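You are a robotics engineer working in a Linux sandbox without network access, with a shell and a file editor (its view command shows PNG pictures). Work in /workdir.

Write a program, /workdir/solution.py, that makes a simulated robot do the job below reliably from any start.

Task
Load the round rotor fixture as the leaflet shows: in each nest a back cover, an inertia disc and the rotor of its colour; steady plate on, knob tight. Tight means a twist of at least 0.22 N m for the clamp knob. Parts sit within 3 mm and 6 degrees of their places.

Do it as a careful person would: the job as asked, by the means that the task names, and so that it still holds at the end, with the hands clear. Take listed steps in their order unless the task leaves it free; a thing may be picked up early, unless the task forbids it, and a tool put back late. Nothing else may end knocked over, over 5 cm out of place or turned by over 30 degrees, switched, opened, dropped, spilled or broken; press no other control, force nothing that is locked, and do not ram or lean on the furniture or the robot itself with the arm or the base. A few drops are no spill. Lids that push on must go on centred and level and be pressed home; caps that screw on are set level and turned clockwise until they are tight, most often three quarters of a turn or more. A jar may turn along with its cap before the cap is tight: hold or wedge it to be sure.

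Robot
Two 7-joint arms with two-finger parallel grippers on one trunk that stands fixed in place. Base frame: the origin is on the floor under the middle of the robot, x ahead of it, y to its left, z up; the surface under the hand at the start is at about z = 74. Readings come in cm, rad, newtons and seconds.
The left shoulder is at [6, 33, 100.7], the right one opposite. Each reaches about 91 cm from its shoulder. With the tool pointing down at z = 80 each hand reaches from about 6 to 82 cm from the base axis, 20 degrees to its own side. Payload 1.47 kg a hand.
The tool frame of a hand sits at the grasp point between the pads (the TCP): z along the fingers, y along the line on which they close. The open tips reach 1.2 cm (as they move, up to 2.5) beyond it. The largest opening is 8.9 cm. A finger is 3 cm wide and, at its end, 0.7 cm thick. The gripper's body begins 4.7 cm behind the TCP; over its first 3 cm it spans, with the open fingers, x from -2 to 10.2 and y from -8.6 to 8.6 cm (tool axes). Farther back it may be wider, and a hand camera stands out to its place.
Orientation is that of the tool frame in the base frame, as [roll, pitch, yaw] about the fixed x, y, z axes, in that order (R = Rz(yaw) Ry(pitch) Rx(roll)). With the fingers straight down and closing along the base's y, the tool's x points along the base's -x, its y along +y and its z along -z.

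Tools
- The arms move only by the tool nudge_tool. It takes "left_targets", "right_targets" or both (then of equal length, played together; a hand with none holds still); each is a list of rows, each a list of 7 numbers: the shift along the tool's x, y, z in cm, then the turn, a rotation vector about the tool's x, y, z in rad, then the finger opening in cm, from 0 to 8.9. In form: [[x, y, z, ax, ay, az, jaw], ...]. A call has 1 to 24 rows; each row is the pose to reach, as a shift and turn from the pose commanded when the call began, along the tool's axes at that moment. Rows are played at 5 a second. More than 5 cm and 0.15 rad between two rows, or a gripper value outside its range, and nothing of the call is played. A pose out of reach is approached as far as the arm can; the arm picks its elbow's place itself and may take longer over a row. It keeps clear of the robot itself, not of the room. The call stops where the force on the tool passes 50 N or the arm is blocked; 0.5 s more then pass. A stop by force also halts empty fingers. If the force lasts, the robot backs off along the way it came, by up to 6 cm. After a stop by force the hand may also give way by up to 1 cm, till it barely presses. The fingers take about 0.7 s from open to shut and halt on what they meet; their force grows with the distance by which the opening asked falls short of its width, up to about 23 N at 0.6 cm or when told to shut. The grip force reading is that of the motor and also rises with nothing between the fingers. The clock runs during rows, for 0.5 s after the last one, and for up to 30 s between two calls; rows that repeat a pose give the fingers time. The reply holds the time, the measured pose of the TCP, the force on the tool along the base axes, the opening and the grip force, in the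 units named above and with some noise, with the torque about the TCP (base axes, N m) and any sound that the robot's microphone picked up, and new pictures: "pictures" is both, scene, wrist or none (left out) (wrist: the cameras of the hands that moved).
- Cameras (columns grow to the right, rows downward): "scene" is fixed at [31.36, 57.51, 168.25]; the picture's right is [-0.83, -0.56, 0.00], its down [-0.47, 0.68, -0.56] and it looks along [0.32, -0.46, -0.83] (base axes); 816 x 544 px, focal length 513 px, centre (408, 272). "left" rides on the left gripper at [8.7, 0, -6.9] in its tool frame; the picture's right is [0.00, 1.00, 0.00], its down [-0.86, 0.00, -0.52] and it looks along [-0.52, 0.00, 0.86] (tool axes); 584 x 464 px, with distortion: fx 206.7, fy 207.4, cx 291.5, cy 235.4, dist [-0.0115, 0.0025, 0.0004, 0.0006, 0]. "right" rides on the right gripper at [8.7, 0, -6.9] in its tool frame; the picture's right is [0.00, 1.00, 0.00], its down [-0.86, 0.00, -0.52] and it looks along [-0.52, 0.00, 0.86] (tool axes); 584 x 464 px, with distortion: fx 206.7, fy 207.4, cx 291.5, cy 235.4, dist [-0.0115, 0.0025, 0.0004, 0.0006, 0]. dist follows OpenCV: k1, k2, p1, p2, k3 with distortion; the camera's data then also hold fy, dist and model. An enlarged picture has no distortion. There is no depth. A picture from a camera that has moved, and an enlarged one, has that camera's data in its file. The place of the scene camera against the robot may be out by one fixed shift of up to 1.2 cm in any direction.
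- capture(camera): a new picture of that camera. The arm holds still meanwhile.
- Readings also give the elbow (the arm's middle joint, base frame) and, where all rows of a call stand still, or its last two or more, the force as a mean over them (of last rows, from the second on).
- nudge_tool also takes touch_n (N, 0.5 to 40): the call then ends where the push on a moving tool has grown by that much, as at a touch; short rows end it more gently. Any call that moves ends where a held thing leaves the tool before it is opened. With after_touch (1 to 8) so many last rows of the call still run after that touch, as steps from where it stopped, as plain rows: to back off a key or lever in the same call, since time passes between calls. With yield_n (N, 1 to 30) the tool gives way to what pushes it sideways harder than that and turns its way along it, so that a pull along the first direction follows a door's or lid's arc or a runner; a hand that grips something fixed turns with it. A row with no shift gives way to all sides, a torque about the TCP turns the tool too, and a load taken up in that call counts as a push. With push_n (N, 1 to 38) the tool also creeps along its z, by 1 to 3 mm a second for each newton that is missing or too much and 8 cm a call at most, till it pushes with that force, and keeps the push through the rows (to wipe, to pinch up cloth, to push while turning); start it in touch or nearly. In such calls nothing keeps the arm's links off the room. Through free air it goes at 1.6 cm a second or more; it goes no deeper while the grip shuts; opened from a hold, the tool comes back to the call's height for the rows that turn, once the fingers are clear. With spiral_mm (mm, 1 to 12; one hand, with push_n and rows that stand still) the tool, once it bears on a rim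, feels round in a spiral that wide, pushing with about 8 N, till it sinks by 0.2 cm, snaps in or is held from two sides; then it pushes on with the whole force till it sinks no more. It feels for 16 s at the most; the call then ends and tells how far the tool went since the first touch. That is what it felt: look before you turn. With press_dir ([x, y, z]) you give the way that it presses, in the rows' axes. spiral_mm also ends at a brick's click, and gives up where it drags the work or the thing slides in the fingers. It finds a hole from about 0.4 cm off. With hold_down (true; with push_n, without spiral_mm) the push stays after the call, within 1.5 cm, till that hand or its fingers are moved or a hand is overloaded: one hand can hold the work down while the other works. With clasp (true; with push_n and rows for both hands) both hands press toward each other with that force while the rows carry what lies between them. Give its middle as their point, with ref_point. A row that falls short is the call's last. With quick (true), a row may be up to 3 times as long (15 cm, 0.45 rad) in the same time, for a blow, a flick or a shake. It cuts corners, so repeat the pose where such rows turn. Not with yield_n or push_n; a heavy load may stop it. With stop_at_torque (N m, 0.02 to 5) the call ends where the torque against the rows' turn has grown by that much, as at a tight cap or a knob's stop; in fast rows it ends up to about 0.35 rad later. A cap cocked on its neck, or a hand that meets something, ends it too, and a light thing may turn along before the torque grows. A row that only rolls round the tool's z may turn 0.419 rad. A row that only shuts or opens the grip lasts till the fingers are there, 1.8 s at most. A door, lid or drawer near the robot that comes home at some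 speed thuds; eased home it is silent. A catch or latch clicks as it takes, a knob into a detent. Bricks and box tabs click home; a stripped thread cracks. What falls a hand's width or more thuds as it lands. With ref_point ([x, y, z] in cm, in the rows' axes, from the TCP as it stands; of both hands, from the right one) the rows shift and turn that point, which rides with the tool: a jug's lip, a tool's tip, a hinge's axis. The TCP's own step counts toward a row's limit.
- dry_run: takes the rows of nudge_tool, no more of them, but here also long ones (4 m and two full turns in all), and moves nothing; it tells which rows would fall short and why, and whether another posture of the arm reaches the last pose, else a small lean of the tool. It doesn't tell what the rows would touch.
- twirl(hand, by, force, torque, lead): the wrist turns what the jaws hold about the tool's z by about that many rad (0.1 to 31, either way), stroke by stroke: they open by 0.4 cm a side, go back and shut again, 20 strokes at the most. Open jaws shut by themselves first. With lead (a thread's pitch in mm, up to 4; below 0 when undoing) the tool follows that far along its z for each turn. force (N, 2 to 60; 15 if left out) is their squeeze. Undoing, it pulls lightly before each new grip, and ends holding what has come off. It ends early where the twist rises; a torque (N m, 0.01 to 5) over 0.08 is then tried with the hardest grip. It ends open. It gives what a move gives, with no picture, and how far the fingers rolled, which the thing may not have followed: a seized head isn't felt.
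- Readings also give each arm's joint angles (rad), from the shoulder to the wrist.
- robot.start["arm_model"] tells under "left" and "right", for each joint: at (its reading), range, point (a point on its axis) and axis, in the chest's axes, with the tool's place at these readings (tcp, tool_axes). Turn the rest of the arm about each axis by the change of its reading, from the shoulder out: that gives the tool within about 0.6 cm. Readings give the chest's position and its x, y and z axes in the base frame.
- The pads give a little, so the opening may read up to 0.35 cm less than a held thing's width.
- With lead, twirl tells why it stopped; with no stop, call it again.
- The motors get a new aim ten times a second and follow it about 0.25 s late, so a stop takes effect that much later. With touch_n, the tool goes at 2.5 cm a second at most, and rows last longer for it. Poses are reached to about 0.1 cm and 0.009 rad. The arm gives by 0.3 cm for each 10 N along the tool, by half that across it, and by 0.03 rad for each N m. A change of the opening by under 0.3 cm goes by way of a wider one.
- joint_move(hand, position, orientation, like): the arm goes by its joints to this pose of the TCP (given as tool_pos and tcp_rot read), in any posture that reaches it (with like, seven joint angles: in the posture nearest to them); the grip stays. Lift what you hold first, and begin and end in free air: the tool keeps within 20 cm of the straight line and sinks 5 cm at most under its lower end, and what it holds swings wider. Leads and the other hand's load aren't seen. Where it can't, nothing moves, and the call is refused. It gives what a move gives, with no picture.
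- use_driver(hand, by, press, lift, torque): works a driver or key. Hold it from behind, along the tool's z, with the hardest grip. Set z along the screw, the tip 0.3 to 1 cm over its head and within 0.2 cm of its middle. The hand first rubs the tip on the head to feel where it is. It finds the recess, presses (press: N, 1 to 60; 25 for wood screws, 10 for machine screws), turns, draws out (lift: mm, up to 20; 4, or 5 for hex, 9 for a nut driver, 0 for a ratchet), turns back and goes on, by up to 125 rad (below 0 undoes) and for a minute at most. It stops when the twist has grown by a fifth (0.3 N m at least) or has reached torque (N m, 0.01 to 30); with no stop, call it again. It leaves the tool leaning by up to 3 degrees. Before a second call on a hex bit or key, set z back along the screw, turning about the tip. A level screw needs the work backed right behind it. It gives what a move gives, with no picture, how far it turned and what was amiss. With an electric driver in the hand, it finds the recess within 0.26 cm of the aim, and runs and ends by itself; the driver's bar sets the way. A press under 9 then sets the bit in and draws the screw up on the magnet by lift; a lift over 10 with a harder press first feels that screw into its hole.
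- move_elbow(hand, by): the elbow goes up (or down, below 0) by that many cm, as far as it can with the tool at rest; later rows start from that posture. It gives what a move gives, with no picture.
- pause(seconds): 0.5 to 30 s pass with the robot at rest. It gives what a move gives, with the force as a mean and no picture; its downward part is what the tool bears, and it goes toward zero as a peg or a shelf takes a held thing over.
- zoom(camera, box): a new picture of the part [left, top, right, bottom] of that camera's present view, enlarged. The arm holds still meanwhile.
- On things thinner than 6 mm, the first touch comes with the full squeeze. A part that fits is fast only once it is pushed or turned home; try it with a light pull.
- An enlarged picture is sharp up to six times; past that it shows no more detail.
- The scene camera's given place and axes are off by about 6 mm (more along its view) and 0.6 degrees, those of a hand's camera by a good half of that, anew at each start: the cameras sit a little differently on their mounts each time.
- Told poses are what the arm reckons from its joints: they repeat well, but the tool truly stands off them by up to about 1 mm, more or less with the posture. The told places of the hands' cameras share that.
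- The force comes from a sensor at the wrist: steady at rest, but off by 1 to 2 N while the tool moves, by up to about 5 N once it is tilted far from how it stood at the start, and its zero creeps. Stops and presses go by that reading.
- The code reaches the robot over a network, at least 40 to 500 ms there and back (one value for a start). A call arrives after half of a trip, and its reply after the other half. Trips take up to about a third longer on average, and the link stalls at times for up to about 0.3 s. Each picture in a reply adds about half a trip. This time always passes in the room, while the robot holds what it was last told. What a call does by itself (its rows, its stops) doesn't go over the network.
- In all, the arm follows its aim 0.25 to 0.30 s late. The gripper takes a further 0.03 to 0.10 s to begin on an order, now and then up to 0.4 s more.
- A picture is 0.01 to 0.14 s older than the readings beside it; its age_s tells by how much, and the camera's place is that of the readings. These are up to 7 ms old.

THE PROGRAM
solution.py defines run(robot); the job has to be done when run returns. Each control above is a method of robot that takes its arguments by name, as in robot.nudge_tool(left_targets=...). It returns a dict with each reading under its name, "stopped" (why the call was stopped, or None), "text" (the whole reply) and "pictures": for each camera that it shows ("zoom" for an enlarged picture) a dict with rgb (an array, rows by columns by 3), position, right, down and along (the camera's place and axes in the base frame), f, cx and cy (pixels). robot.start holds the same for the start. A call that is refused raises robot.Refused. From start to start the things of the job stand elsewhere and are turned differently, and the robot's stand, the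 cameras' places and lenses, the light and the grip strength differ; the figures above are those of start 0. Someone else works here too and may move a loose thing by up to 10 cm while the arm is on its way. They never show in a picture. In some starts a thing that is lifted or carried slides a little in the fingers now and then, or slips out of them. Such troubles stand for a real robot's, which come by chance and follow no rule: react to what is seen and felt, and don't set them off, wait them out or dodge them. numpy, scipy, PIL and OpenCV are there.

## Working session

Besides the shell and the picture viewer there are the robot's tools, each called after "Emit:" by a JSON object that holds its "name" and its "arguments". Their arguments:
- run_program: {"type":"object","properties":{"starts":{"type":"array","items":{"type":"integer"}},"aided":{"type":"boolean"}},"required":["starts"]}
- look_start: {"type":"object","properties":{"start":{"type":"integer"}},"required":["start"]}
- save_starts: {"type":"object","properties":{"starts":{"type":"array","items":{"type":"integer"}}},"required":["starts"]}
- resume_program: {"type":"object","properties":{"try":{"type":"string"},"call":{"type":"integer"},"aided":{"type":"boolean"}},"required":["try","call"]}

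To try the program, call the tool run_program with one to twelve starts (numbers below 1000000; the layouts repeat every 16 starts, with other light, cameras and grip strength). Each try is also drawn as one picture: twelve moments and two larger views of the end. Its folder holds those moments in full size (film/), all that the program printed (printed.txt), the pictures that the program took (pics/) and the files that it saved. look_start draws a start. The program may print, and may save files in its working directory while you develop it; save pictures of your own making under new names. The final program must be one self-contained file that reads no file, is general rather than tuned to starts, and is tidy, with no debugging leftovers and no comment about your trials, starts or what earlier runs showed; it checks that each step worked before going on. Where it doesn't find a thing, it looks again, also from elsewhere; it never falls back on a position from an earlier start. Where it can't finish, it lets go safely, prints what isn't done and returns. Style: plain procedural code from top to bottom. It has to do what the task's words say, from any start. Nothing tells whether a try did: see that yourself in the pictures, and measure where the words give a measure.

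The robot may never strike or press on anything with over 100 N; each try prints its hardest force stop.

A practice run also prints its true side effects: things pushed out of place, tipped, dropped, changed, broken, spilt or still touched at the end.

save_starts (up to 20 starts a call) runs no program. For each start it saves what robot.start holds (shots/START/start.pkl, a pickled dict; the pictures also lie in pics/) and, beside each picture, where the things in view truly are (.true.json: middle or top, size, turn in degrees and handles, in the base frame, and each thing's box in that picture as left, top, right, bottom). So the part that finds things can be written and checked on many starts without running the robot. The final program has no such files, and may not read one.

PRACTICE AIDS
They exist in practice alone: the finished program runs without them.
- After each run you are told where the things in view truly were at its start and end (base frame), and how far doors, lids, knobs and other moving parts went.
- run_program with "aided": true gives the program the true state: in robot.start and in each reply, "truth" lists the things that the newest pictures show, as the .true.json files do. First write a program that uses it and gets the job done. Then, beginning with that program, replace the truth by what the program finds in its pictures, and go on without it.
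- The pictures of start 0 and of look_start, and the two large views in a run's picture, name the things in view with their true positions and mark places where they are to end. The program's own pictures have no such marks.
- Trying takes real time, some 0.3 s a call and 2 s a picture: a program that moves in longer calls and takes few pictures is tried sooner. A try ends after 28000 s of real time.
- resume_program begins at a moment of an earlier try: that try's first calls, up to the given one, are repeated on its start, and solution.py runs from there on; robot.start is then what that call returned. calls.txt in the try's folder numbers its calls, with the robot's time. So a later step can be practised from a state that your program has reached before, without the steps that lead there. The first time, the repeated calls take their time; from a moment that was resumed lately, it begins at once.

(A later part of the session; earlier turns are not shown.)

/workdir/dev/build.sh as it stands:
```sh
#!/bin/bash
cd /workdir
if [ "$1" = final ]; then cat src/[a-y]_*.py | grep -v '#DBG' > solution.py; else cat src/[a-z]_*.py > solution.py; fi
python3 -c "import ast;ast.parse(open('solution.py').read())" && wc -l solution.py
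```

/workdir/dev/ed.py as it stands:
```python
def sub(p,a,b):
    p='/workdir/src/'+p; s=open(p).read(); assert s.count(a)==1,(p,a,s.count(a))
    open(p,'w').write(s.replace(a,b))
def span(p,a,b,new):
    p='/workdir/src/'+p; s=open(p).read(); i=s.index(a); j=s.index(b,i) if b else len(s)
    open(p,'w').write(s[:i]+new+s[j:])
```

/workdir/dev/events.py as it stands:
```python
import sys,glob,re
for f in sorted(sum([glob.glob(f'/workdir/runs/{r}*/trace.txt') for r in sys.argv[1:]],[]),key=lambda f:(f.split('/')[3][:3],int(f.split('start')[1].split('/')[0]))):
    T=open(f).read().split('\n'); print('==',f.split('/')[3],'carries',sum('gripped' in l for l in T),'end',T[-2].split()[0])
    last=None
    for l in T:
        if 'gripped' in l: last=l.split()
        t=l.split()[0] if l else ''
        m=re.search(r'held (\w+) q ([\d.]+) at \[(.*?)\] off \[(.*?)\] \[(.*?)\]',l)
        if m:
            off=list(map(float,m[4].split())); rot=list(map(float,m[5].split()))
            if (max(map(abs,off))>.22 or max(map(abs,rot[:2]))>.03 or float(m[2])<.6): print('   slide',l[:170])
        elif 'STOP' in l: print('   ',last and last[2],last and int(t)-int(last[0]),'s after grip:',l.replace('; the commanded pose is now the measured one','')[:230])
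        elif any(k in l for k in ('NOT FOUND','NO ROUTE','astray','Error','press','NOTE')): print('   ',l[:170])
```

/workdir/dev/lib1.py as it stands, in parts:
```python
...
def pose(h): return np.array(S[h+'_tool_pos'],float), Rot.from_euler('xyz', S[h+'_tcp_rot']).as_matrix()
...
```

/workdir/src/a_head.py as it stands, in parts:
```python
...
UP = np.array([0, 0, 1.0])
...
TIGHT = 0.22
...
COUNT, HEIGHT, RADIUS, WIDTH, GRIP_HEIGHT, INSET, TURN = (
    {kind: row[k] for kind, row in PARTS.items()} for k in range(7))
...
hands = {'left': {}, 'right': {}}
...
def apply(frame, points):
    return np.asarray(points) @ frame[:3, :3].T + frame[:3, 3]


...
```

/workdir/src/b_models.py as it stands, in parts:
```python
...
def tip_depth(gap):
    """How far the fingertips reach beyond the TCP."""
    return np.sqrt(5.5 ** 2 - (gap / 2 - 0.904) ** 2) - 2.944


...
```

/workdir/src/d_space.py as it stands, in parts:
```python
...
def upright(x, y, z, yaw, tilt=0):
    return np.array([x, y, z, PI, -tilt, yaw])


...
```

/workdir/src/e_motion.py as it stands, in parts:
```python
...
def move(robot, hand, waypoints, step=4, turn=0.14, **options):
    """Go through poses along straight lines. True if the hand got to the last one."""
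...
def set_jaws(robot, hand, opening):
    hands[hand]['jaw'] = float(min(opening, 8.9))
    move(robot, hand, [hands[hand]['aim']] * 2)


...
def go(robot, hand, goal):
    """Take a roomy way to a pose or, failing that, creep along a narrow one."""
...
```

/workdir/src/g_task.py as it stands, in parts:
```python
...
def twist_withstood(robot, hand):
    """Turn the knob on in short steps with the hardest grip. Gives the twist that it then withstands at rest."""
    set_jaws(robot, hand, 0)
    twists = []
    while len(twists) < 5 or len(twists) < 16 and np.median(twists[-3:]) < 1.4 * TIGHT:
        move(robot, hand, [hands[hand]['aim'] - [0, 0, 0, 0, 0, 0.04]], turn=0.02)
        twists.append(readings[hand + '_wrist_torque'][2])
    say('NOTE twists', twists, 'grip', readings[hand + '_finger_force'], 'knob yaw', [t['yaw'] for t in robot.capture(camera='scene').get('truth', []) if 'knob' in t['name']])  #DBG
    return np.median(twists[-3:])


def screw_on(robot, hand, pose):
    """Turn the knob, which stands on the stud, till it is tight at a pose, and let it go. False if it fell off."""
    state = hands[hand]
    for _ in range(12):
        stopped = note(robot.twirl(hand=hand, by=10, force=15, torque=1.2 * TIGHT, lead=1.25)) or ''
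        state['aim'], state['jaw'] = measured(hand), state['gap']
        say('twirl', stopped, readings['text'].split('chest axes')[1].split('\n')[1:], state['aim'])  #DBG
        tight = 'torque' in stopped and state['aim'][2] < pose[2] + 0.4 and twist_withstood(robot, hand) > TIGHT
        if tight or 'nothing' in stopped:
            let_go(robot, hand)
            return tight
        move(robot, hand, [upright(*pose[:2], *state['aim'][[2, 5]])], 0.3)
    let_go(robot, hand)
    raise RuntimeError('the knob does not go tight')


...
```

Emit:
{"name": "run_program", "arguments": {"starts": [56,58,59,60,61,62,63,67], "aided": true}}

```text
start 56: the program ran to its end; ended at 715 s after 294 calls; force stops 0; side effects: none; picture: runs/033_start56/film.png
truly, at the start (base frame, cm): small back cover middle [51.7, 13.6, 74.9], turned -92.0 degrees; small inertia disc middle [45.7, -10.8, 74.7], turned 175.0 degrees; red banded short rotor middle [76.0, -35.3, 80.8], turned -70.0 degrees; small back cover middle [66.2, 13.9, 74.9], turned -130.0 degrees; small inertia disc middle [74.4, 25.3, 74.7], turned -119.0 degrees; yellow banded short rotor middle [71.9, -24.0, 80.8], turned -70.0 degrees; small back cover middle [59.4, 32.2, 74.9], turned -100.0 degrees; small inertia disc middle [77.2, 34.1, 74.7], turned 170.0 degrees; blue banded short rotor middle [74.0, -29.6, 80.8], turned -70.0 degrees; steady plate middle [44.9, -25.9, 75.1], turned 68.0 degrees; clamp knob middle [59.8, -20.6, 75.2], turned -92.0 degrees; terminal holder middle [62.0, 81.0, 74.7], turned -90.0 degrees; blue wound tooth middle [57.6, 93.1, 77.5], turned -180.0 degrees; red wound tooth middle [64.0, 93.1, 77.5], turned -180.0 degrees; yellow wound tooth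 middle [57.6, 97.5, 77.5], turned -180.0 degrees
truly, at the end (base frame, cm): small back cover middle [70.1, -4.4, 77.5], turned 180.0 degrees; small inertia disc middle [70.1, -4.4, 78.6], turned 174.0 degrees; red banded short rotor middle [60.2, 1.2, 83.2], turned -41.0 degrees; small back cover middle [60.2, -10.3, 77.5], turned 150.0 degrees; small inertia disc middle [60.2, 1.2, 78.6], turned -28.0 degrees; yellow banded short rotor middle [70.1, -4.4, 83.2], turned -26.0 degrees; small back cover middle [60.2, 1.2, 77.5], turned 30.0 degrees; small inertia disc middle [60.2, -10.3, 78.6], turned 23.0 degrees; blue banded short rotor middle [60.2, -10.3, 83.2], turned -41.0 degrees; steady plate middle [62.7, -5.9, 87.9], turned 150.0 degrees; clamp knob middle [63.5, -4.5, 90.2], turned -18.0 degrees
The fixture is loaded and the knob is tight.
45 views; 11 plans; 1 presses; 0 stops; 0 not found

start 58: the program ran to its end; ended at 889 s after 368 calls; force stops 0; side effects: none; picture: runs/033_start58/film.png
truly, at the start (base frame, cm): small back cover middle [72.2, 31.1, 74.9], turned -103.0 degrees; small inertia disc middle [73.4, 20.1, 74.7], turned 107.0 degrees; red banded short rotor middle [60.0, -25.7, 80.8], turned -110.0 degrees; small back cover middle [51.8, 29.7, 74.9], turned -116.0 degrees; small inertia disc middle [60.6, 28.7, 74.7], turned -57.0 degrees; yellow banded short rotor middle [64.0, -14.4, 80.8], turned -110.0 degrees; small back cover middle [56.1, 50.6, 74.9], turned -150.0 degrees; small inertia disc middle [44.9, 51.5, 74.7], turned 15.0 degrees; blue banded short rotor middle [62.0, -20.0, 80.8], turned -110.0 degrees; steady plate middle [46.6, -7.8, 75.1], turned -3.0 degrees; clamp knob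 middle [46.5, -22.2, 75.2], turned -127.0 degrees
truly, at the end (base frame, cm): small back cover middle [55.2, 16.2, 77.5], turned -60.0 degrees; small inertia disc middle [55.3, 4.8, 78.6], turned 21.0 degrees; red banded short rotor middle [55.1, 16.2, 83.2], turned -49.0 degrees; small back cover middle [55.3, 4.8, 77.5], turned 150.0 degrees; small inertia disc middle [55.2, 16.2, 78.6], turned 34.0 degrees; yellow banded short rotor middle [65.2, 10.6, 83.2], turned -117.0 degrees; small back cover middle [65.2, 10.6, 77.5], turned -180.0 degrees; small inertia disc middle [65.2, 10.6, 78.6], turned -52.0 degrees; blue banded short rotor middle [55.3, 4.8, 83.2], turned -98.0 degrees; steady plate middle [57.7, 12.0, 87.9], turned 30.0 degrees; clamp knob middle [58.5, 10.5, 90.2], turned -153.0 degrees
The fixture is loaded and the knob is tight.
59 views; 15 plans; 0 presses; 2 stops; 0 not found

start 59: the program ran to its end; ended at 662 s after 274 calls; force stops 0; side effects: none; picture: runs/033_start59/film.png
truly, at the start (base frame, cm): small back cover middle [72.6, 22.5, 74.9], turned 7.0 degrees; small inertia disc middle [60.1, 21.1, 74.7], turned 178.0 degrees; red banded short rotor middle [61.1, -30.9, 80.8], turned -100.0 degrees; small back cover middle [50.5, 23.1, 74.9], turned -122.0 degrees; small inertia disc middle [64.9, 29.0, 74.7], turned -88.0 degrees; yellow banded short rotor middle [63.2, -19.1, 80.8], turned -100.0 degrees; small back cover middle [56.4, 38.2, 74.9], turned -78.0 degrees; small inertia disc middle [65.3, 40.2, 74.7], turned -44.0 degrees; blue banded short rotor middle [62.1, -25.0, 80.8], turned -100.0 degrees; steady plate middle [64.4, -45.1, 75.1], turned -158.0 degrees; clamp knob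 middle [50.5, -18.3, 75.2], turned 7.0 degrees
truly, at the end (base frame, cm): small back cover middle [55.2, -5.2, 77.5], turned -120.0 degrees; small inertia disc middle [55.3, -5.2, 78.6], turned 107.0 degrees; red banded short rotor middle [55.2, 6.2, 83.2], turned -55.0 degrees; small back cover middle [55.2, 6.2, 77.5], turned 30.0 degrees; small inertia disc middle [55.2, 6.2, 78.6], turned 1.0 degrees; yellow banded short rotor middle [65.2, 0.5, 83.2], turned -97.0 degrees; small back cover middle [65.2, 0.5, 77.5], turned -90.0 degrees; small inertia disc middle [65.2, 0.5, 78.6], turned -83.0 degrees; blue banded short rotor middle [55.3, -5.2, 83.2], turned -71.0 degrees; steady plate middle [60.2, 0.5, 87.9], turned -90.0 degrees; clamp knob middle [58.5, 0.5, 90.2], turned -21.0 degrees
The fixture is loaded and the knob is tight.
43 views; 11 plans; 0 presses; 0 stops; 0 not found

start 60: the program ran to its end; ended at 636 s after 275 calls; force stops 0; side effects: none; picture: runs/033_start60/film.png
truly, at the start (base frame, cm): small back cover middle [41.8, 17.5, 74.9], turned -83.0 degrees; small inertia disc middle [74.2, 12.1, 74.7], turned -173.0 degrees; red banded short rotor middle [67.4, -27.0, 80.8], turned -114.0 degrees; small back cover middle [52.7, 23.5, 74.9], turned -108.0 degrees; small inertia disc middle [62.0, 24.6, 74.7], turned -48.0 degrees; yellow banded short rotor middle [72.4, -16.1, 80.8], turned -114.0 degrees; small back cover middle [50.6, 42.8, 74.9], turned -58.0 degrees; small inertia disc middle [64.2, 34.8, 74.7], turned 124.0 degrees; blue banded short rotor middle [69.9, -21.5, 80.8], turned -114.0 degrees; steady plate middle [47.3, -23.1, 75.1], turned 63.0 degrees; clamp knob middle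 [65.7, -36.6, 75.2], turned 8.0 degrees
truly, at the end (base frame, cm): small back cover middle [55.2, -5.3, 77.5], turned 150.0 degrees; small inertia disc middle [55.3, -5.3, 78.6], turned -110.0 degrees; red banded short rotor middle [55.1, 6.3, 83.2], turned -56.0 degrees; small back cover middle [55.2, 6.3, 77.5], turned 30.0 degrees; small inertia disc middle [55.2, 6.3, 78.6], turned 56.0 degrees; yellow banded short rotor middle [65.2, 0.5, 83.2], turned -116.0 degrees; small back cover middle [65.2, 0.5, 77.5], turned -90.0 degrees; small inertia disc middle [65.2, 0.5, 78.6], turned 158.0 degrees; blue banded short rotor middle [55.2, -5.3, 83.2], turned -101.0 degrees; steady plate middle [57.7, -0.9, 87.9], turned 150.0 degrees; clamp knob middle [58.5, 0.5, 90.2], turned 29.0 degrees
The fixture is loaded and the knob is tight.
43 views; 11 plans; 0 presses; 1 stops; 0 not found

start 61: the program ran to its end; ended at 647 s after 287 calls; force stops 0; side effects: none; picture: runs/033_start61/film.png
truly, at the start (base frame, cm): small back cover middle [52.0, 25.5, 74.9], turned 116.0 degrees; small inertia disc middle [69.6, 29.6, 74.7], turned 63.0 degrees; red banded short rotor middle [63.1, -24.8, 80.8], turned -107.0 degrees; small back cover middle [58.5, 38.3, 74.9], turned -85.0 degrees; small inertia disc middle [45.3, 37.4, 74.7], turned 107.0 degrees; yellow banded short rotor middle [66.6, -13.3, 80.8], turned -107.0 degrees; small back cover middle [47.4, 48.7, 74.9], turned -24.0 degrees; small inertia disc middle [57.2, 48.1, 74.7], turned -103.0 degrees; blue banded short rotor middle [64.9, -19.0, 80.8], turned -107.0 degrees; steady plate middle [38.3, -15.4, 75.1], turned -46.0 degrees; clamp knob middle [53.0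, -32.6, 75.2], turned 144.0 degrees
truly, at the end (base frame, cm): small back cover middle [55.2, -0.2, 77.5], turned -30.0 degrees; small inertia disc middle [55.3, -0.2, 78.6], turned -18.0 degrees; red banded short rotor middle [55.2, 11.3, 83.2], turned -65.0 degrees; small back cover middle [55.2, 11.3, 77.5], turned 30.0 degrees; small inertia disc middle [55.3, 11.3, 78.6], turned -168.0 degrees; yellow banded short rotor middle [65.2, 5.5, 83.2], turned -119.0 degrees; small back cover middle [65.1, 5.5, 77.5], turned -90.0 degrees; small inertia disc middle [65.2, 5.5, 78.6], turned -146.0 degrees; blue banded short rotor middle [55.3, -0.2, 83.2], turned -91.0 degrees; steady plate middle [57.7, 6.9, 87.9], turned 30.0 degrees; clamp knob middle [58.5, 5.5, 90.2], turned 155.0 degrees
The fixture is loaded and the knob is tight.
45 views; 12 plans; 0 presses; 1 stops; 1 not found

start 62: the program ran to its end; ended at 735 s after 281 calls; force stops 0; side effects: none; picture: runs/033_start62/film.png
truly, at the start (base frame, cm): small back cover middle [44.2, 17.5, 74.9], turned -108.0 degrees; small inertia disc middle [75.9, -3.2, 74.7], turned -90.0 degrees; red banded short rotor middle [66.2, -34.6, 80.8], turned -70.0 degrees; small back cover middle [59.6, 21.9, 74.9], turned -135.0 degrees; small inertia disc middle [68.7, 20.4, 74.7], turned 95.0 degrees; yellow banded short rotor middle [62.1, -23.4, 80.8], turned -70.0 degrees; small back cover middle [65.4, 41.5, 74.9], turned 26.0 degrees; small inertia disc middle [61.3, 33.2, 74.7], turned 58.0 degrees; blue banded short rotor middle [64.1, -29.0, 80.8], turned -70.0 degrees; steady plate middle [34.8, -8.1, 75.1], turned 12.0 degrees; clamp knob middle [48.5, -49.5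, 75.2], turned 33.0 degrees
truly, at the end (base frame, cm): small back cover middle [55.2, -5.3, 77.5], turned 150.0 degrees; small inertia disc middle [55.3, -5.3, 78.6], turned -112.0 degrees; red banded short rotor middle [55.3, 6.2, 83.2], turned 16.0 degrees; small back cover middle [55.3, 6.2, 77.5], turned 30.0 degrees; small inertia disc middle [55.3, 6.2, 78.6], turned 83.0 degrees; yellow banded short rotor middle [65.2, 0.4, 83.2], turned -10.0 degrees; small back cover middle [65.2, 0.5, 77.5], turned 0.0 degrees; small inertia disc middle [65.2, 0.5, 78.6], turned 28.0 degrees; blue banded short rotor middle [55.2, -5.3, 83.2], turned -47.0 degrees; steady plate middle [57.7, 1.9, 87.9], turned 30.0 degrees; clamp knob middle [58.5, 0.5, 90.2], turned 72.0 degrees
Stopped: the knob does not go tight. Not done: clamp knob.
42 views; 11 plans; 0 presses; 0 stops; 0 not found

start 63: the program ran to its end; ended at 741 s after 299 calls; force stops 0; side effects: none; picture: runs/033_start63/film.png
truly, at the start (base frame, cm): small back cover middle [58.3, 20.0, 74.9], turned -76.0 degrees; small inertia disc middle [43.1, 16.0, 74.7], turned -151.0 degrees; red banded short rotor middle [71.0, -36.3, 80.8], turned -75.0 degrees; small back cover middle [70.9, 29.4, 74.9], turned -81.0 degrees; small inertia disc middle [76.0, 11.7, 74.7], turned -125.0 degrees; yellow banded short rotor middle [68.0, -24.7, 80.8], turned -75.0 degrees; small back cover middle [60.0, 39.3, 74.9], turned -157.0 degrees; small inertia disc middle [49.8, 32.6, 74.7], turned 136.0 degrees; blue banded short rotor middle [69.5, -30.5, 80.8], turned -75.0 degrees; steady plate middle [43.4, -25.4, 75.1], turned -96.0 degrees; clamp knob middle [54.9, -31.5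, 75.2], turned -32.0 degrees
truly, at the end (base frame, cm): small back cover middle [55.2, 1.2, 77.5], turned 30.0 degrees; small inertia disc middle [55.2, 1.2, 78.6], turned -44.0 degrees; red banded short rotor middle [55.2, 1.2, 83.2], turned 15.0 degrees; small back cover middle [65.2, -4.4, 77.5], turned -90.0 degrees; small inertia disc middle [55.3, -10.2, 78.6], turned -108.0 degrees; yellow banded short rotor middle [65.2, -4.4, 83.2], turned -12.0 degrees; small back cover middle [55.2, -10.2, 77.5], turned 60.0 degrees; small inertia disc middle [65.2, -4.4, 78.6], turned 95.0 degrees; blue banded short rotor middle [55.2, -10.2, 83.2], turned -54.0 degrees; steady plate middle [60.1, -4.4, 87.9], turned -90.0 degrees; clamp knob middle [58.5, -4.5, 90.2], turned -20.0 degrees
The fixture is loaded and the knob is tight.
48 views; 12 plans; 0 presses; 1 stops; 0 not found

start 67: the program ran to its end; ended at 703 s after 273 calls; force stops 0; side effects: none; picture: runs/033_start67/film.png
truly, at the start (base frame, cm): small back cover middle [52.7, 20.4, 74.9], turned -72.0 degrees; small inertia disc middle [42.1, 5.7, 74.7], turned -45.0 degrees; red banded short rotor middle [70.1, -34.1, 80.8], turned -82.0 degrees; small back cover middle [43.2, 18.9, 74.9], turned -112.0 degrees; small inertia disc middle [63.5, 20.9, 74.7], turned -109.0 degrees; yellow banded short rotor middle [68.5, -22.2, 80.8], turned -82.0 degrees; small back cover middle [49.3, 32.2, 74.9], turned -88.0 degrees; small inertia disc middle [63.5, 39.3, 74.7], turned 121.0 degrees; blue banded short rotor middle [69.3, -28.1, 80.8], turned -82.0 degrees; steady plate middle [36.9, -12.8, 75.1], turned 145.0 degrees; clamp knob middle [48.5, -36.0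, 75.2], turned 3.0 degrees
truly, at the end (base frame, cm): small back cover middle [55.2, -5.2, 77.5], turned 150.0 degrees; small inertia disc middle [55.3, -5.3, 78.6], turned -117.0 degrees; red banded short rotor middle [55.2, 6.1, 83.2], turned 22.0 degrees; small back cover middle [55.2, 6.2, 77.5], turned 30.0 degrees; small inertia disc middle [55.2, 6.1, 78.6], turned -7.0 degrees; yellow banded short rotor middle [65.2, 0.5, 83.2], turned -97.0 degrees; small back cover middle [65.2, 0.5, 77.5], turned -90.0 degrees; small inertia disc middle [65.2, 0.5, 78.6], turned 142.0 degrees; blue banded short rotor middle [55.3, -5.3, 83.2], turned -60.0 degrees; steady plate middle [57.7, -0.9, 87.9], turned 150.0 degrees; clamp knob middle [58.5, 0.5, 90.2], turned 23.0 degrees
The fixture is loaded and the knob is tight.
43 views; 11 plans; 0 presses; 0 stops; 0 not found
```

```bash
cd /workdir; python3 dev/events.py 033 | cut -c1-260; grep -h 'NOTE twists' runs/033*/trace.txt; echo; grep -A30 'plan knob' runs/033_start62/trace.txt | cut -c1-260
```

```text
== 033_start56 carries 11 end 715
    210 press stopped in row 3 (left hand): it sank and bears again, or is held from [-0.2, -0.1, 1.0]
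    703 NOTE twists [0.32, 0.32, 0.35, 0.37, 0.37] grip 22.7 knob yaw [-18.0]
== 033_start58 carries 15 end 889
    cover 6 s after grip: 169 STOP left stopped in row 20 (left hand): the held thing left the tool [54.828 16.778 81.235  3.145  0.002  2.099] [ 5.672  5.002  3.105 -0.     0.007 -0.436] [-0.8, -0.9, 0.3] [0.817, 0.543, -0.71, 1.826, 0.443, 0.937, 1.571]
   slide 268   #21 held cover q 0.85 at [55.15  4.94 78.15] off [-0.03 -0.01 -0.26] [ 0.    -0.001  0.002] ERR [-0.05  0.14  0.05]
    disc 9 s after grip: 300 STOP left stopped in row 2 (left hand): the held thing left the tool [65.306 10.494 82.69   3.14  -0.001 -0.517] [ 0.004 -0.014  0.01   0.005  0.001 -0.002] [-0.3, -0.3, 0.5] [0.634, 0.738, -0.367, 1.442, 0.284, 1.016, -0.314]
   slide 397   #32 held disc q 0.90 at [64.81 10.66 79.34] off [-0.22 -0.   -0.32] [-0.     0.008 -0.   ] ERR [-0.08  0.16  0.04]
   slide 532   #45 held red q 0.92 at [55.19 16.23 82.84] off [-0.   -0.01 -0.98] [-0.002  0.001 -0.   ] ERR [-0.02  0.04  0.09]
    876 NOTE twists [0.3, 0.28, 0.3, 0.31, 0.3, 0.35] grip 28.1 knob yaw [-152.0]
== 033_start59 carries 11 end 662
   slide 136   #11 held cover q 0.84 at [65.05  0.47 78.06] off [ 0.05 -0.01 -0.34] [-0.006 -0.003 -0.003] ERR [-0.05 -0.02 -0.04]
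    650 NOTE twists [0.32, 0.42, 0.35, 0.34, 0.31] grip 26.4 knob yaw [-21.0]
== 033_start60 carries 11 end 636
   slide 185   #17 held cover q 0.88 at [55.17 -5.2  78.16] off [-0.06  0.   -0.34] [-0.    -0.003 -0.   ] ERR [0.08 0.   0.06]
   slide 271   #26 held disc q 0.92 at [55.22 -5.1  79.41] off [-0.03  0.   -0.3 ] [-0.001  0.005 -0.   ] ERR [0.02 0.09 0.01]
    623 NOTE twists [0.24, 0.25, 0.25, 0.31, 0.32] grip 28.4 knob yaw [29.0]
    knob 199 s after grip: 631 STOP right None [ 34.    -44.    106.      3.142   0.      0.   ] [-0.35   0.14  -0.16   0.001 -0.005 -0.005] [0.1, 0.3, -0.6] [-0.099, -0.646, -0.199, 2.335, -0.119, 1.438, -0.239]
== 033_start61 carries 11 end 647
    54 NOTE joint move right [-2.412, 0.911, 2.447, 2.279, -0.529, 1.634, 0.222]
    145   #13 pick cover NOT FOUND
    634 NOTE twists [0.28, 0.4, 0.51, 0.55, 0.58] grip 28.0 knob yaw [155.0]
    knob 198 s after grip: 642 STOP right None [ 34.    -44.    106.      3.142   0.      0.   ] [-0.39   0.14  -0.04  -0.002 -0.003 -0.005] [1.1, 0.7, 0.2] [-0.082, -0.648, -0.209, 2.33, -0.127, 1.445, -0.229]
== 033_start62 carries 11 end 735
== 033_start63 carries 12 end 741
    cover 6 s after grip: 132 STOP left stopped in row 19 (left hand): the held thing left the tool [65.479 -4.47  81.284  3.14   0.     0.003] [4.051 9.34  2.836 0.003 0.003 0.168] [0.2, 1.3, -0.5] [0.463, 0.969, -0.093, 0.946, 0.08, 1.234, 0.555]
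   slide 196   #15 held cover q 0.83 at [65.1  -4.58 78.1 ] off [ 0.01 -0.05 -0.41] [ 0.    -0.003  0.001] ERR [-0.1  -0.08 -0.  ]
   slide 540   #45 held knob q 1.00 at [58.5  -4.4  91.21] off [ 0.03 -0.   -0.99] [-0.001  0.001  0.   ] ERR [0.1  0.   0.01]
    729 NOTE twists [0.36, 0.41, 0.46, 0.41, 0.42] grip 27.9 knob yaw [-20.0]
== 033_start67 carries 11 end 702
    688 NOTE twists [0.44, 0.44, 0.4, 0.34, 0.34] grip 28.2 knob yaw [24.0]
703 NOTE twists [0.32, 0.32, 0.35, 0.37, 0.37] grip 22.7 knob yaw [-18.0]
876 NOTE twists [0.3, 0.28, 0.3, 0.31, 0.3, 0.35] grip 28.1 knob yaw [-152.0]
650 NOTE twists [0.32, 0.42, 0.35, 0.34, 0.31] grip 26.4 knob yaw [-21.0]
623 NOTE twists [0.24, 0.25, 0.25, 0.31, 0.32] grip 28.4 knob yaw [29.0]
634 NOTE twists [0.28, 0.4, 0.51, 0.55, 0.58] grip 28.0 knob yaw [155.0]
729 NOTE twists [0.36, 0.41, 0.46, 0.41, 0.42] grip 27.9 knob yaw [-20.0]
688 NOTE twists [0.44, 0.44, 0.4, 0.34, 0.34] grip 28.2 knob yaw [24.0]

423 === plan knob 0 right [ 48.477 -49.436  76.966   3.142   0.     -0.603] direct True cost -2.4 theta 0.00
424 go right [ 48.477 -49.436  82.367   3.142   0.     -0.603] via [59.  1. 94.] [ 54. -24.  94.] [ 48. -49.  94.]
430   #40 pick knob q 0.94 at [ 48.62 -49.53  73.95] off [ 0.15 -0.06 -0.02] [ 0.     0.    -0.002] ERR [ 0.12 -0.03 -0.05]
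436 gripped knob right gap 3.48 err [-0.085  0.046  0.068] [0.1, 0.1, 0.0]
437 go right [58.452  0.516 95.186  3.138  0.003  0.392] via [ 49. -49.  80.] [ 52. -18.  80.] [ 52. -18.  97.] [58.  1. 97.]
447   #41 held knob q 1.00 at [58.6   0.53 91.99] off [-0.05  0.03 -0.06] [-0.001  0.001  0.009] ERR [-0.01  0.03 -0.11]
447   #41 base knob q 0.16 at [58.55  0.56 76.57] off [0.01 0.01 0.  ] [0. 0. 0.] 
447 line up knob [ 0.046 -0.032  0.062  0.    -0.001 -0.009]
454 lower knob 0 [-0.048  0.027  0.742] [-0.2, 0.9, 0.5] 3.48
493 twirl  ['fingers rolled: 10.001', 'strokes: 5'] [58.54   0.57  92.57   3.133  0.003 -0.204]
534 twirl  ['fingers rolled: 10.001', 'strokes: 5'] [58.55   0.56  92.56   3.129 -0.002 -0.783]
575 twirl  ['fingers rolled: 10.001', 'strokes: 5'] [58.55   0.49  92.51   3.14   0.    -1.363]
622 twirl the twist at the wrist rose to the torque asked for ['fingers rolled: 7.994', 'strokes: 5', 'stopped: the twist at the wrist rose to the torque asked for'] [58.51   0.54  92.45   3.149  0.009  0.995]
635 twirl the twist at the wrist rose to the torque asked for ['fingers rolled: 0.017', 'strokes: 2', 'stopped: the twist at the wrist rose to the torque asked for'] [58.5    0.55  92.46   3.142 -0.004  0.958]
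647 twirl the twist at the wrist rose to the torque asked for ['fingers rolled: 0.017', 'strokes: 2', 'stopped: the twist at the wrist rose to the torque asked for'] [58.47   0.46  92.48   3.141  0.     0.946]
660 twirl the twist at the wrist rose to the torque asked for ['fingers rolled: 0.017', 'strokes: 2', 'stopped: the twist at the wrist rose to the torque asked for'] [58.49   0.46  92.49   3.14  -0.002  0.931]
673 twirl the twist at the wrist rose to the torque asked for ['fingers rolled: 0.017', 'strokes: 2', 'stopped: the twist at the wrist rose to the torque asked for'] [58.47   0.5   92.49   3.14  -0.002  0.92 ]
686 twirl the twist at the wrist rose to the torque asked for ['fingers rolled: 0.017', 'strokes: 2', 'stopped: the twist at the wrist rose to the torque asked for'] [58.48   0.52  92.49   3.14  -0.003  0.892]
698 twirl the twist at the wrist rose to the torque asked for ['fingers rolled: 0.017', 'strokes: 2', 'stopped: the twist at the wrist rose to the torque asked for'] [58.5    0.54  92.5    3.14  -0.003  0.866]
711 twirl the twist at the wrist rose to the torque asked for ['fingers rolled: 0.017', 'strokes: 2', 'stopped: the twist at the wrist rose to the torque asked for'] [58.48   0.49  92.49   3.141 -0.003  0.852]
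724 twirl the twist at the wrist rose to the torque asked for ['fingers rolled: 0.017', 'strokes: 2', 'stopped: the twist at the wrist rose to the torque asked for'] [58.49   0.53  92.49   3.142 -0.005  0.803]
727 go right [ 34.    -44.    106.      3.142   0.      0.   ] via [ 58.   0. 106.] [ 46. -22. 106.] [ 34. -44. 106.]
732 parked right [ 34.03  -43.96  106.05    3.143   0.003   0.004] [-0.098, -0.623, -0.201, 2.313, -0.117, 1.447, -0.248] None
732 go left [ 34.     44.    106.      3.142   0.      0.   ] via [ 34.  44. 106.] [ 34.  44. 106.] [ 34.  44. 106.]
735 parked left [ 34.02   43.98  106.03    3.142   0.004  -0.002] [-0.075, -0.627, -0.215, 2.314, -0.127, 1.447, -0.236] None
```

```bash
cd /workdir; python3 - <<'E'
import sys; sys.path.insert(0,'dev')
from ed import *
sub('g_task.py','''    twists = []
    while len(twists) < 5 or len(twists) < 16 and np.median(twists[-3:]) < 1.4 * TIGHT:''','''    twists = [0]
    while len(twists) < 16 and min(twists[-2:]) < 1.4 * TIGHT:''')
sub('g_task.py','''def screw_on(robot, hand, pose):
    """Turn the knob, which stands on the stud, till it is tight at a pose, and let it go. False if it fell off."""
    state = hands[hand]
''','''def screw_on(robot, hand, home):
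    """Turn the knob, which stands on the stud, till it is tight, and let it go. False if it fell off."""
    state = hands[hand]
    on_axis = apply(home, (GRIP_HEIGHT['knob'] + 0.4 + tip_depth(WIDTH['knob'])) * UP)
''')
sub('g_task.py',"'torque' in stopped and state['aim'][2] < pose[2] + 0.4 and twist","'torque' in stopped and twist")
sub('g_task.py',"""        move(robot, hand, [upright(*pose[:2], *state['aim'][[2, 5]])], 0.3)
""","""        set_jaws(robot, hand, WIDTH['knob'] + 1.6)
        move(robot, hand, [upright(*on_axis, state['aim'][5])], 0.3)
""")
sub('g_task.py',"screw_on(robot, hand, pose)\n","screw_on(robot, hand, home)\n")
E
sed -n '/^def twist_withstood/,/^def urgency/p' src/g_task.py; dev/build.sh
```

```text
def twist_withstood(robot, hand):
    """Turn the knob on in short steps with the hardest grip. Gives the twist that it then withstands at rest."""
    set_jaws(robot, hand, 0)
    twists = [0]
    while len(twists) < 16 and min(twists[-2:]) < 1.4 * TIGHT:
        move(robot, hand, [hands[hand]['aim'] - [0, 0, 0, 0, 0, 0.04]], turn=0.02)
        twists.append(readings[hand + '_wrist_torque'][2])
    say('NOTE twists', twists, 'grip', readings[hand + '_finger_force'], 'knob yaw', [t['yaw'] for t in robot.capture(camera='scene').get('truth', []) if 'knob' in t['name']])  #DBG
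    return np.median(twists[-3:])


def screw_on(robot, hand, home):
    """Turn the knob, which stands on the stud, till it is tight, and let it go. False if it fell off."""
    state = hands[hand]
    on_axis = apply(home, (GRIP_HEIGHT['knob'] + 0.4 + tip_depth(WIDTH['knob'])) * UP)
    for _ in range(12):
        stopped = note(robot.twirl(hand=hand, by=10, force=15, torque=1.2 * TIGHT, lead=1.25)) or ''
        state['aim'], state['jaw'] = measured(hand), state['gap']
        say('twirl', stopped, readings['text'].split('chest axes')[1].split('\n')[1:], state['aim'])  #DBG
        tight = 'torque' in stopped and twist_withstood(robot, hand) > TIGHT
        if tight or 'nothing' in stopped:
            let_go(robot, hand)
            return tight
        set_jaws(robot, hand, WIDTH['knob'] + 1.6)
        move(robot, hand, [upright(*on_axis, state['aim'][5])], 0.3)
    let_go(robot, hand)
    raise RuntimeError('the knob does not go tight')


def inspect(robot, hand, kind, home):
    """Look at a part that was let go in its place. True if it sits as it should; it is then listed."""
    points = points_at(kind, home)
    view = unobstructed(look(robot, hand, points, 1), points)
    guesses = [home] + guesses_near(view, kind, home, 0.4)
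    match = max((fit(view, kind, guess, FLAT, 0.3) for guess in guesses), key=lambda m: m['quality'])
    show(view, 'placed ' + kind, [match], home)  #DBG
    seated = match['quality'] > 0.42 and apart(match['frame'][:, 3], home[:, 3]) < (0.45 if kind in COLOURS else 0.22)
    if seated:
        remember(kind, match['frame'], home=True)
    return seated


def put_home(robot, hand, nest):
    """Fit the held part into its place. True once it is seen to sit there."""
    state = hands[hand]
    kind = state['load']['kind']
    for _ in range(3):
        pose = line_up(robot, hand, nest)
        if pose is None:
            break
        home = rigid(*pose) @ state['load']['frame']
        if lower(robot, hand, pose, 1.1 if kind == 'knob' else 0.22):
            if kind != 'knob':
                let_go(robot, hand)
                return inspect(robot, hand, kind, home)
            tight = screw_on(robot, hand, home)
            if tight and not inspect(robot, hand, kind, home):
                raise RuntimeError('the knob is tight but is not seen in its place')
            return tight
        lift(robot, hand, pose[2] + approach(kind) - state['aim'][2], 1)
    if holds(hand):
        set_down(robot, hand)
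    else:
        let_go(robot, hand)
    return False


def urgency(thing):
1576 solution.py
```

Emit:
{"name": "run_program", "arguments": {"starts": [62,63], "aided": true}}

```text
start 62: the program ran to its end; ended at 649 s after 284 calls; force stops 0; side effects: none; picture: runs/034_start62/film.png
truly, at the start (base frame, cm): small back cover middle [44.2, 17.5, 74.9], turned -108.0 degrees; small inertia disc middle [75.9, -3.2, 74.7], turned -90.0 degrees; red banded short rotor middle [66.2, -34.6, 80.8], turned -70.0 degrees; small back cover middle [59.6, 21.9, 74.9], turned -135.0 degrees; small inertia disc middle [68.7, 20.4, 74.7], turned 95.0 degrees; yellow banded short rotor middle [62.1, -23.4, 80.8], turned -70.0 degrees; small back cover middle [65.4, 41.5, 74.9], turned 26.0 degrees; small inertia disc middle [61.3, 33.2, 74.7], turned 58.0 degrees; blue banded short rotor middle [64.1, -29.0, 80.8], turned -70.0 degrees; steady plate middle [34.8, -8.1, 75.1], turned 12.0 degrees; clamp knob middle [48.5, -49.5, 75.2], turned 33.0 degrees
truly, at the end (base frame, cm): small back cover middle [55.2, -5.3, 77.5], turned 150.0 degrees; small inertia disc middle [55.2, -5.3, 78.6], turned -113.0 degrees; red banded short rotor middle [55.3, 6.2, 83.2], turned 32.0 degrees; small back cover middle [55.3, 6.2, 77.5], turned 30.0 degrees; small inertia disc middle [55.3, 6.2, 78.6], turned -166.0 degrees; yellow banded short rotor middle [65.2, 0.5, 83.2], turned -12.0 degrees; small back cover middle [65.2, 0.5, 77.5], turned 0.0 degrees; small inertia disc middle [65.2, 0.5, 78.6], turned 31.0 degrees; blue banded short rotor middle [55.2, -5.3, 83.2], turned -47.0 degrees; steady plate middle [57.7, 2.0, 87.9], turned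 30.0 degrees; clamp knob middle [58.5, 0.5, 90.2], turned 71.0 degrees
The fixture is loaded and the knob is tight.
45 views; 12 plans; 0 presses; 0 stops; 1 not found

start 63: the program ran to its end; ended at 690 s after 303 calls; force stops 0; side effects: none; picture: runs/034_start63/film.png
truly, at the start (base frame, cm): small back cover middle [58.3, 20.0, 74.9], turned -76.0 degrees; small inertia disc middle [43.1, 16.0, 74.7], turned -151.0 degrees; red banded short rotor middle [71.0, -36.3, 80.8], turned -75.0 degrees; small back cover middle [70.9, 29.4, 74.9], turned -81.0 degrees; small inertia disc middle [76.0, 11.7, 74.7], turned -125.0 degrees; yellow banded short rotor middle [68.0, -24.7, 80.8], turned -75.0 degrees; small back cover middle [60.0, 39.3, 74.9], turned -157.0 degrees; small inertia disc middle [49.8, 32.6, 74.7], turned 136.0 degrees; blue banded short rotor middle [69.5, -30.5, 80.8], turned -75.0 degrees; steady plate middle [43.4, -25.4, 75.1], turned -96.0 degrees; clamp knob middle [54.9, -31.5, 75.2], turned -32.0 degrees
truly, at the end (base frame, cm): small back cover middle [55.2, -10.3, 77.5], turned 150.0 degrees; small inertia disc middle [55.2, 1.2, 78.6], turned -43.0 degrees; red banded short rotor middle [71.0, -36.3, 80.8], turned -75.0 degrees; small back cover middle [55.2, 1.2, 77.5], turned 120.0 degrees; small inertia disc middle [55.2, -10.3, 78.6], turned 66.0 degrees; yellow banded short rotor middle [60.3, -9.3, 78.0], turned -178.0 degrees; small back cover middle [65.2, -4.4, 77.5], turned -180.0 degrees; small inertia disc middle [65.2, -4.4, 78.6], turned 106.0 degrees; blue banded short rotor middle [69.5, -30.5, 80.8], turned -75.0 degrees; steady plate middle [43.4, -25.4, 75.1],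 turned -96.0 degrees; clamp knob middle [54.9, -31.5, 75.2], turned -32.0 degrees
Stopped: no hand can take a part up. Not done: yellow rotor, red rotor, blue rotor, steady plate, clamp knob.
48 views; 10 plans; 0 presses; 4 stops; 0 not found
```

```bash
cd /workdir; python3 dev/events.py 034 | cut -c1-240; grep -h twirl runs/034_start62/trace.txt | cut -c1-200; grep -A70 'plan yellow' runs/034_start63/trace.txt | cut -c1-220 | head -75
```

```text
== 034_start62 carries 11 end 649
    201   #19 pick disc NOT FOUND
    638 NOTE twists [0, 0.4, 0.41] grip 27.6 knob yaw [71.0]
== 034_start63 carries 10 end 690
   slide 129   #11 held cover q 0.83 at [64.92 -4.51 77.91] off [-0.03 -0.02 -0.38] [-0.001 -0.01   0.005] ERR [-0.09 -0.01  0.01]
    cover 5 s after grip: 155 STOP left stopped in row 11 (left hand): the held thing left the tool [54.915  1.617 81.171  3.142  0.004  2.098] [15.135 16.363  0.009 -0.004 -0.004 -0.967] [0.2, 0.2, 0.4] [0.421, 0.831, -0.281, 1.304, 0.241,
    disc 6 s after grip: 312 STOP left stopped in row 16 (left hand): the held thing left the tool [38.977  6.89  85.707  3.14  -0.18   0.03 ] [ 3.863  5.11  -5.667  0.001 -0.008 -0.138] [0.0, -0.2, 0.5] [0.586, 0.082, -0.063, 2.56, -0.215,
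    disc 4 s after grip: 339 STOP left stopped in row 8 (left hand): the held thing left the tool [ 55.211 -10.746  82.646   3.141  -0.002  -1.568] [-11.171  13.536  -2.596  -0.001   0.      1.132] [-0.9, -1.3, 0.1] [0.62, 0.307, 0.051, 2.1
    yellow 5 s after grip: 410 STOP right stopped in row 14 (right hand): the held thing left the tool [65.054 -4.524 93.628  3.144  0.005  0.529] [ 0.176 -1.926  1.482 -0.001 -0.002 -0.116] [-0.6, 1.0, -0.2] [0.283, 0.677, 0.223, 1.143, -0
502 twirl  ['fingers rolled: 10.001', 'strokes: 5'] [58.47   0.53  92.43   3.151  0.012 -0.18 ]
544 twirl  ['fingers rolled: 10.001', 'strokes: 5'] [58.55   0.55  92.12   3.13   0.007 -0.757]
587 twirl  ['fingers rolled: 10.001', 'strokes: 5'] [58.49   0.59  92.18   3.146  0.    -1.33 ]
634 twirl the twist at the wrist rose to the torque asked for ['fingers rolled: 7.802', 'strokes: 5', 'stopped: the twist at the wrist rose to the torque asked for'] [58.52   0.52  92.29   3.141 -0.00
385 === plan yellow 0 right [ 68.035 -24.667  84.453   3.142  -0.     -0.575] direct True cost -1.1 theta 0.00
387 go left [ 34.     44.    106.      3.142   0.      0.   ] via [ 55. -11. 103.] [ 45.  17. 106.] [ 34.  44. 106.]
393 parked left [ 33.98   44.01  106.03    3.14    0.002   0.002] [-0.073, -0.628, -0.218, 2.314, -0.127, 1.447, -0.232] None
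393 go right [ 68.035 -24.667  93.153   3.142  -0.     -0.575] via [ 34. -44. 106.] [ 51. -34. 106.] [ 68. -25. 106.]
398   #34 pick yellow q 0.98 at [ 68.01 -24.69  74.6 ] off [-0.03 -0.02 -0.  ] [ 0.001 -0.     0.   ] ERR [0.01 0.01 0.05]
405 gripped yellow right gap 1.2 err [-0.047  0.021 -0.013] [-0.3, -0.7, 0.0]
406 go right [65.054 -4.524 93.628  3.144  0.005  0.529] via [ 68. -25.  95.] [ 67. -15.  95.] [65. -5. 95.]
410 STOP right stopped in row 14 (right hand): the held thing left the tool; the commanded pose is now the measured one [65.054 -4.524 93.628  3.144  0.005  0.529] [ 0.176 -1.926  1.482 -0.001 -0.002 -0.116] [-0.6, 1.0, 
415 go right [60.    -5.047 98.59   3.142 -0.3   -0.281] via [ 65.  -7. 103.] [ 63.  -6. 103.] [ 60.  -5. 103.]
419   #35 hunt yellow q 0.71 at [ 59.97 -15.57  77.81] off [-0.  0.  0.] [-0. -0.  0.] ERR [-0.28 -0.03 -0.47]
441 go right [ 49.    -32.    118.      3.142   0.     -1.571] via [ 60.  -5. 118.] [ 55. -19. 118.] [ 49. -32. 118.]
446   seen knob [ 54.972 -31.557  74.008] 13 q 0.97
446   seen plate [ 41.769 -25.186  74.01 ] -6 q 0.91
446   seen holder [ 69.56  -30.483  74.009] -76 q 0.90
446   seen red [ 71.069 -36.293  74.606] 0 q 0.88
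446   seen blue [ 69.54  -30.493  74.606] -11 q 0.86
446   #36 hunt yellow q 0.75 at [ 59.98 -16.81  80.38] off [-0.  0.  0.] [-0. -0.  0.] ERR [-0.41 -1.28  1.88]
446   #36 hunt yellow q 0.63 at [ 60.58 -15.56  78.01] off [ 0. -0.  0.] [ 0. -0.  0.] ERR [ 0.04 -0.01  0.01]
446 go right [57.208 -9.348 97.69   3.142 -0.2    0.011] via [ 49. -32. 118.] [ 53. -21. 118.] [ 57.  -9. 118.]
484   #37 pick yellow q 0.87 at [ 60.38 -15.57  77.71] off [0.3  0.21 0.  ] [ 0.018 -0.037 -0.   ] ERR [-0.06 -0.02 -0.06]
484 go right [ 60.502 -13.342  88.69    3.142  -0.2     1.611] via [57. -9. 98.] [ 59. -11.  98.] [ 61. -13.  98.]
490   #38 pick yellow q 0.85 at [ 60.47 -15.5   77.89] off [0.12 0.11 0.06] [ 0.008 -0.034 -0.   ] ERR [-0.02  0.04  0.1 ]
490   #36 hunt yellow q 0.56 at [68.96 -7.64 77.63] off [ 0. -0.  0.] [ 0. -0.  0.] ERR [ 3.42  4.39 -2.42]
490   #36 hunt yellow q 0.53 at [ 60.36 -13.75  75.43] off [ 0. -0.  0.] [-0. -0. -0.] ERR [ 0.38  1.79 -2.57]
493 go right [ 55.342 -11.439  98.59    3.142  -0.3    -0.354] via [ 60. -13.  99.] [ 58. -12.  99.] [ 55. -11.  99.]
499   seen holder [ 68.961 -28.138  74.005] -75 q 0.67
499   #39 hunt yellow q 0.76 at [ 60.52 -15.63  79.16] off [-0.  0.  0.] [ 0. -0. -0.] ERR [ 0.   -0.1   0.65]
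522 go right [ 49.    -32.    118.      3.142   0.     -1.571] via [ 55. -11. 118.] [ 52. -22. 118.] [ 49. -32. 118.]
527   seen knob [ 54.91  -31.541  74.007] 13 q 0.98
527   seen red [ 70.989 -36.268  74.606] -0 q 0.91
527   seen holder [ 69.472 -30.459  74.008] -75 q 0.90
527   seen plate [ 41.706 -25.188  74.01 ] -6 q 0.86
527   seen blue [ 69.457 -30.469  74.606] 10 q 0.82
527   #40 hunt yellow q 0.71 at [ 60.42 -15.74  78.51] off [ 0.  0. -0.] [-0. -0.  0.] ERR [-0.11 -0.2   0.29]
527 go right [57.067 -9.525 98.071  3.142 -0.2    0.009] via [ 49. -32. 118.] [ 53. -21. 118.] [ 57. -10. 118.]
563   #41 pick yellow q 0.85 at [ 60.38 -15.5   77.69] off [ 0.77 -0.26  0.27] [-0.013 -0.073  0.   ] ERR [-0.06  0.04 -0.07]
563 go right [ 60.343 -13.515  89.071   3.142  -0.2     1.609] via [ 57. -10.  98.] [ 59. -12.  98.] [ 60. -14.  98.]
569   #42 pick yellow q 0.78 at [ 60.44 -15.5   77.86] off [ 0.59 -0.26  0.25] [-0.015 -0.066  0.   ] ERR [-0.02  0.04  0.06]
569   #40 hunt yellow q 0.68 at [ 59.98 -16.88  79.81] off [-0.  0.  0.] [-0.  0. -0.] ERR [-0.49 -1.33  1.81]
569   #40 hunt yellow q 0.66 at [ 61.15 -13.76  75.43] off [-0.  0.  0.] [-0.  0.  0.] ERR [ 0.56  1.78 -2.57]
569   #40 hunt yellow q 0.56 at [68.61 -7.52 78.28] off [ 0. -0.  0.] [ 0. -0.  0.] ERR [ 3.2   4.42 -2.17]
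572 go right [ 55.189 -11.595  98.59    3.142  -0.3    -0.356] via [ 60. -14.  99.] [ 58. -13.  99.] [ 55. -12.  99.]
578   seen holder [ 69.089 -28.761  74.005] -75 q 0.70
578   #43 hunt yellow q 0.76 at [ 60.51 -15.45  77.61] off [0. 0. 0.] [-0.  0. -0.] ERR [-0.02  0.09 -0.5 ]
597 go right [ 49.    -32.    118.      3.142   0.     -1.571] via [ 55. -12. 118.] [ 52. -22. 118.] [ 49. -32. 118.]
602   seen knob [ 54.955 -31.53   74.007] 13 q 0.98
602   seen holder [ 69.539 -30.468  74.01 ] -76 q 0.90
602   seen plate [ 41.758 -25.148  74.01 ] -6 q 0.86
602   seen red [ 71.038 -36.286  74.606] -0 q 0.86
602   seen blue [ 69.519 -30.476  74.606] 11 q 0.85
602   #44 hunt yellow q 0.65 at [ 60.07 -16.84  79.81] off [0. 0. 0.] [-0.  0. -0.] ERR [-0.41 -1.29  1.81]
602   #44 hunt yellow q 0.56 at [68.97 -6.77 77.96] off [0. 0. 0.] [-0.  0.  0.] ERR [ 3.47  4.9  -2.57]
602   #44 hunt yellow q 0.54 at [ 60.36 -13.7   75.43] off [ 0. -0.  0.] [-0.  0. -0.] ERR [ 0.38  1.84 -2.57]
632 go left [ 49.     32.    118.      3.142   0.      1.571] via [ 34.  44. 118.] [ 41.  38. 118.] [ 49.  32. 118.]
637   #45 hunt yellow q 0.73 at [ 60.67 -15.37  78.01] off [0. 0. 0.] [-0. -0.  0.] ERR [0.04 0.17 0.01]
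637 go left [57.315 -8.323 97.69   3.142 -0.2   -0.259] via [ 49.  32. 118.] [ 53.  12. 118.] [ 57.  -8. 112.]
670   #46 pick yellow q 0.81 at [ 60.74 -15.49  77.53] off [ 0.48 -0.05 -0.12] [-0.009 -0.043  0.   ] ERR [ 0.04  0.04 -0.2 ]
670 go left [60.547 -5.405 97.69   3.142 -0.2   -1.859] via [57. -8. 98.] [59. -7. 98.] [61. -5. 98.]
676   #47 pick yellow q 0.77 at [ 60.51 -15.51  77.6 ] off [ 0.41  0.18 -0.13] [ 0.016 -0.027 -0.   ] ERR [-0.03  0.03 -0.24]
676 go left [ 34.     44.    106.      3.142   0.      0.   ] via [ 61.  -5. 105.] [ 47.  19. 106.] [ 34.  44. 106.]
684 parked left [ 34.02   44.06  105.97    3.141   0.002  -0.003] [-0.073, -0.628, -0.22, 2.316, -0.129, 1.443, -0.239] None
684 go right [ 34.    -44.    106.      3.142   0.      0.   ] via [ 49. -32. 118.] [ 41. -38. 118.] [ 34. -44. 118.]
690 parked right [ 33.96  -43.94  105.99    3.14   -0.002  -0.004] [-0.056, -0.635, -0.229, 2.32, -0.136, 1.443, -0.22] None
```

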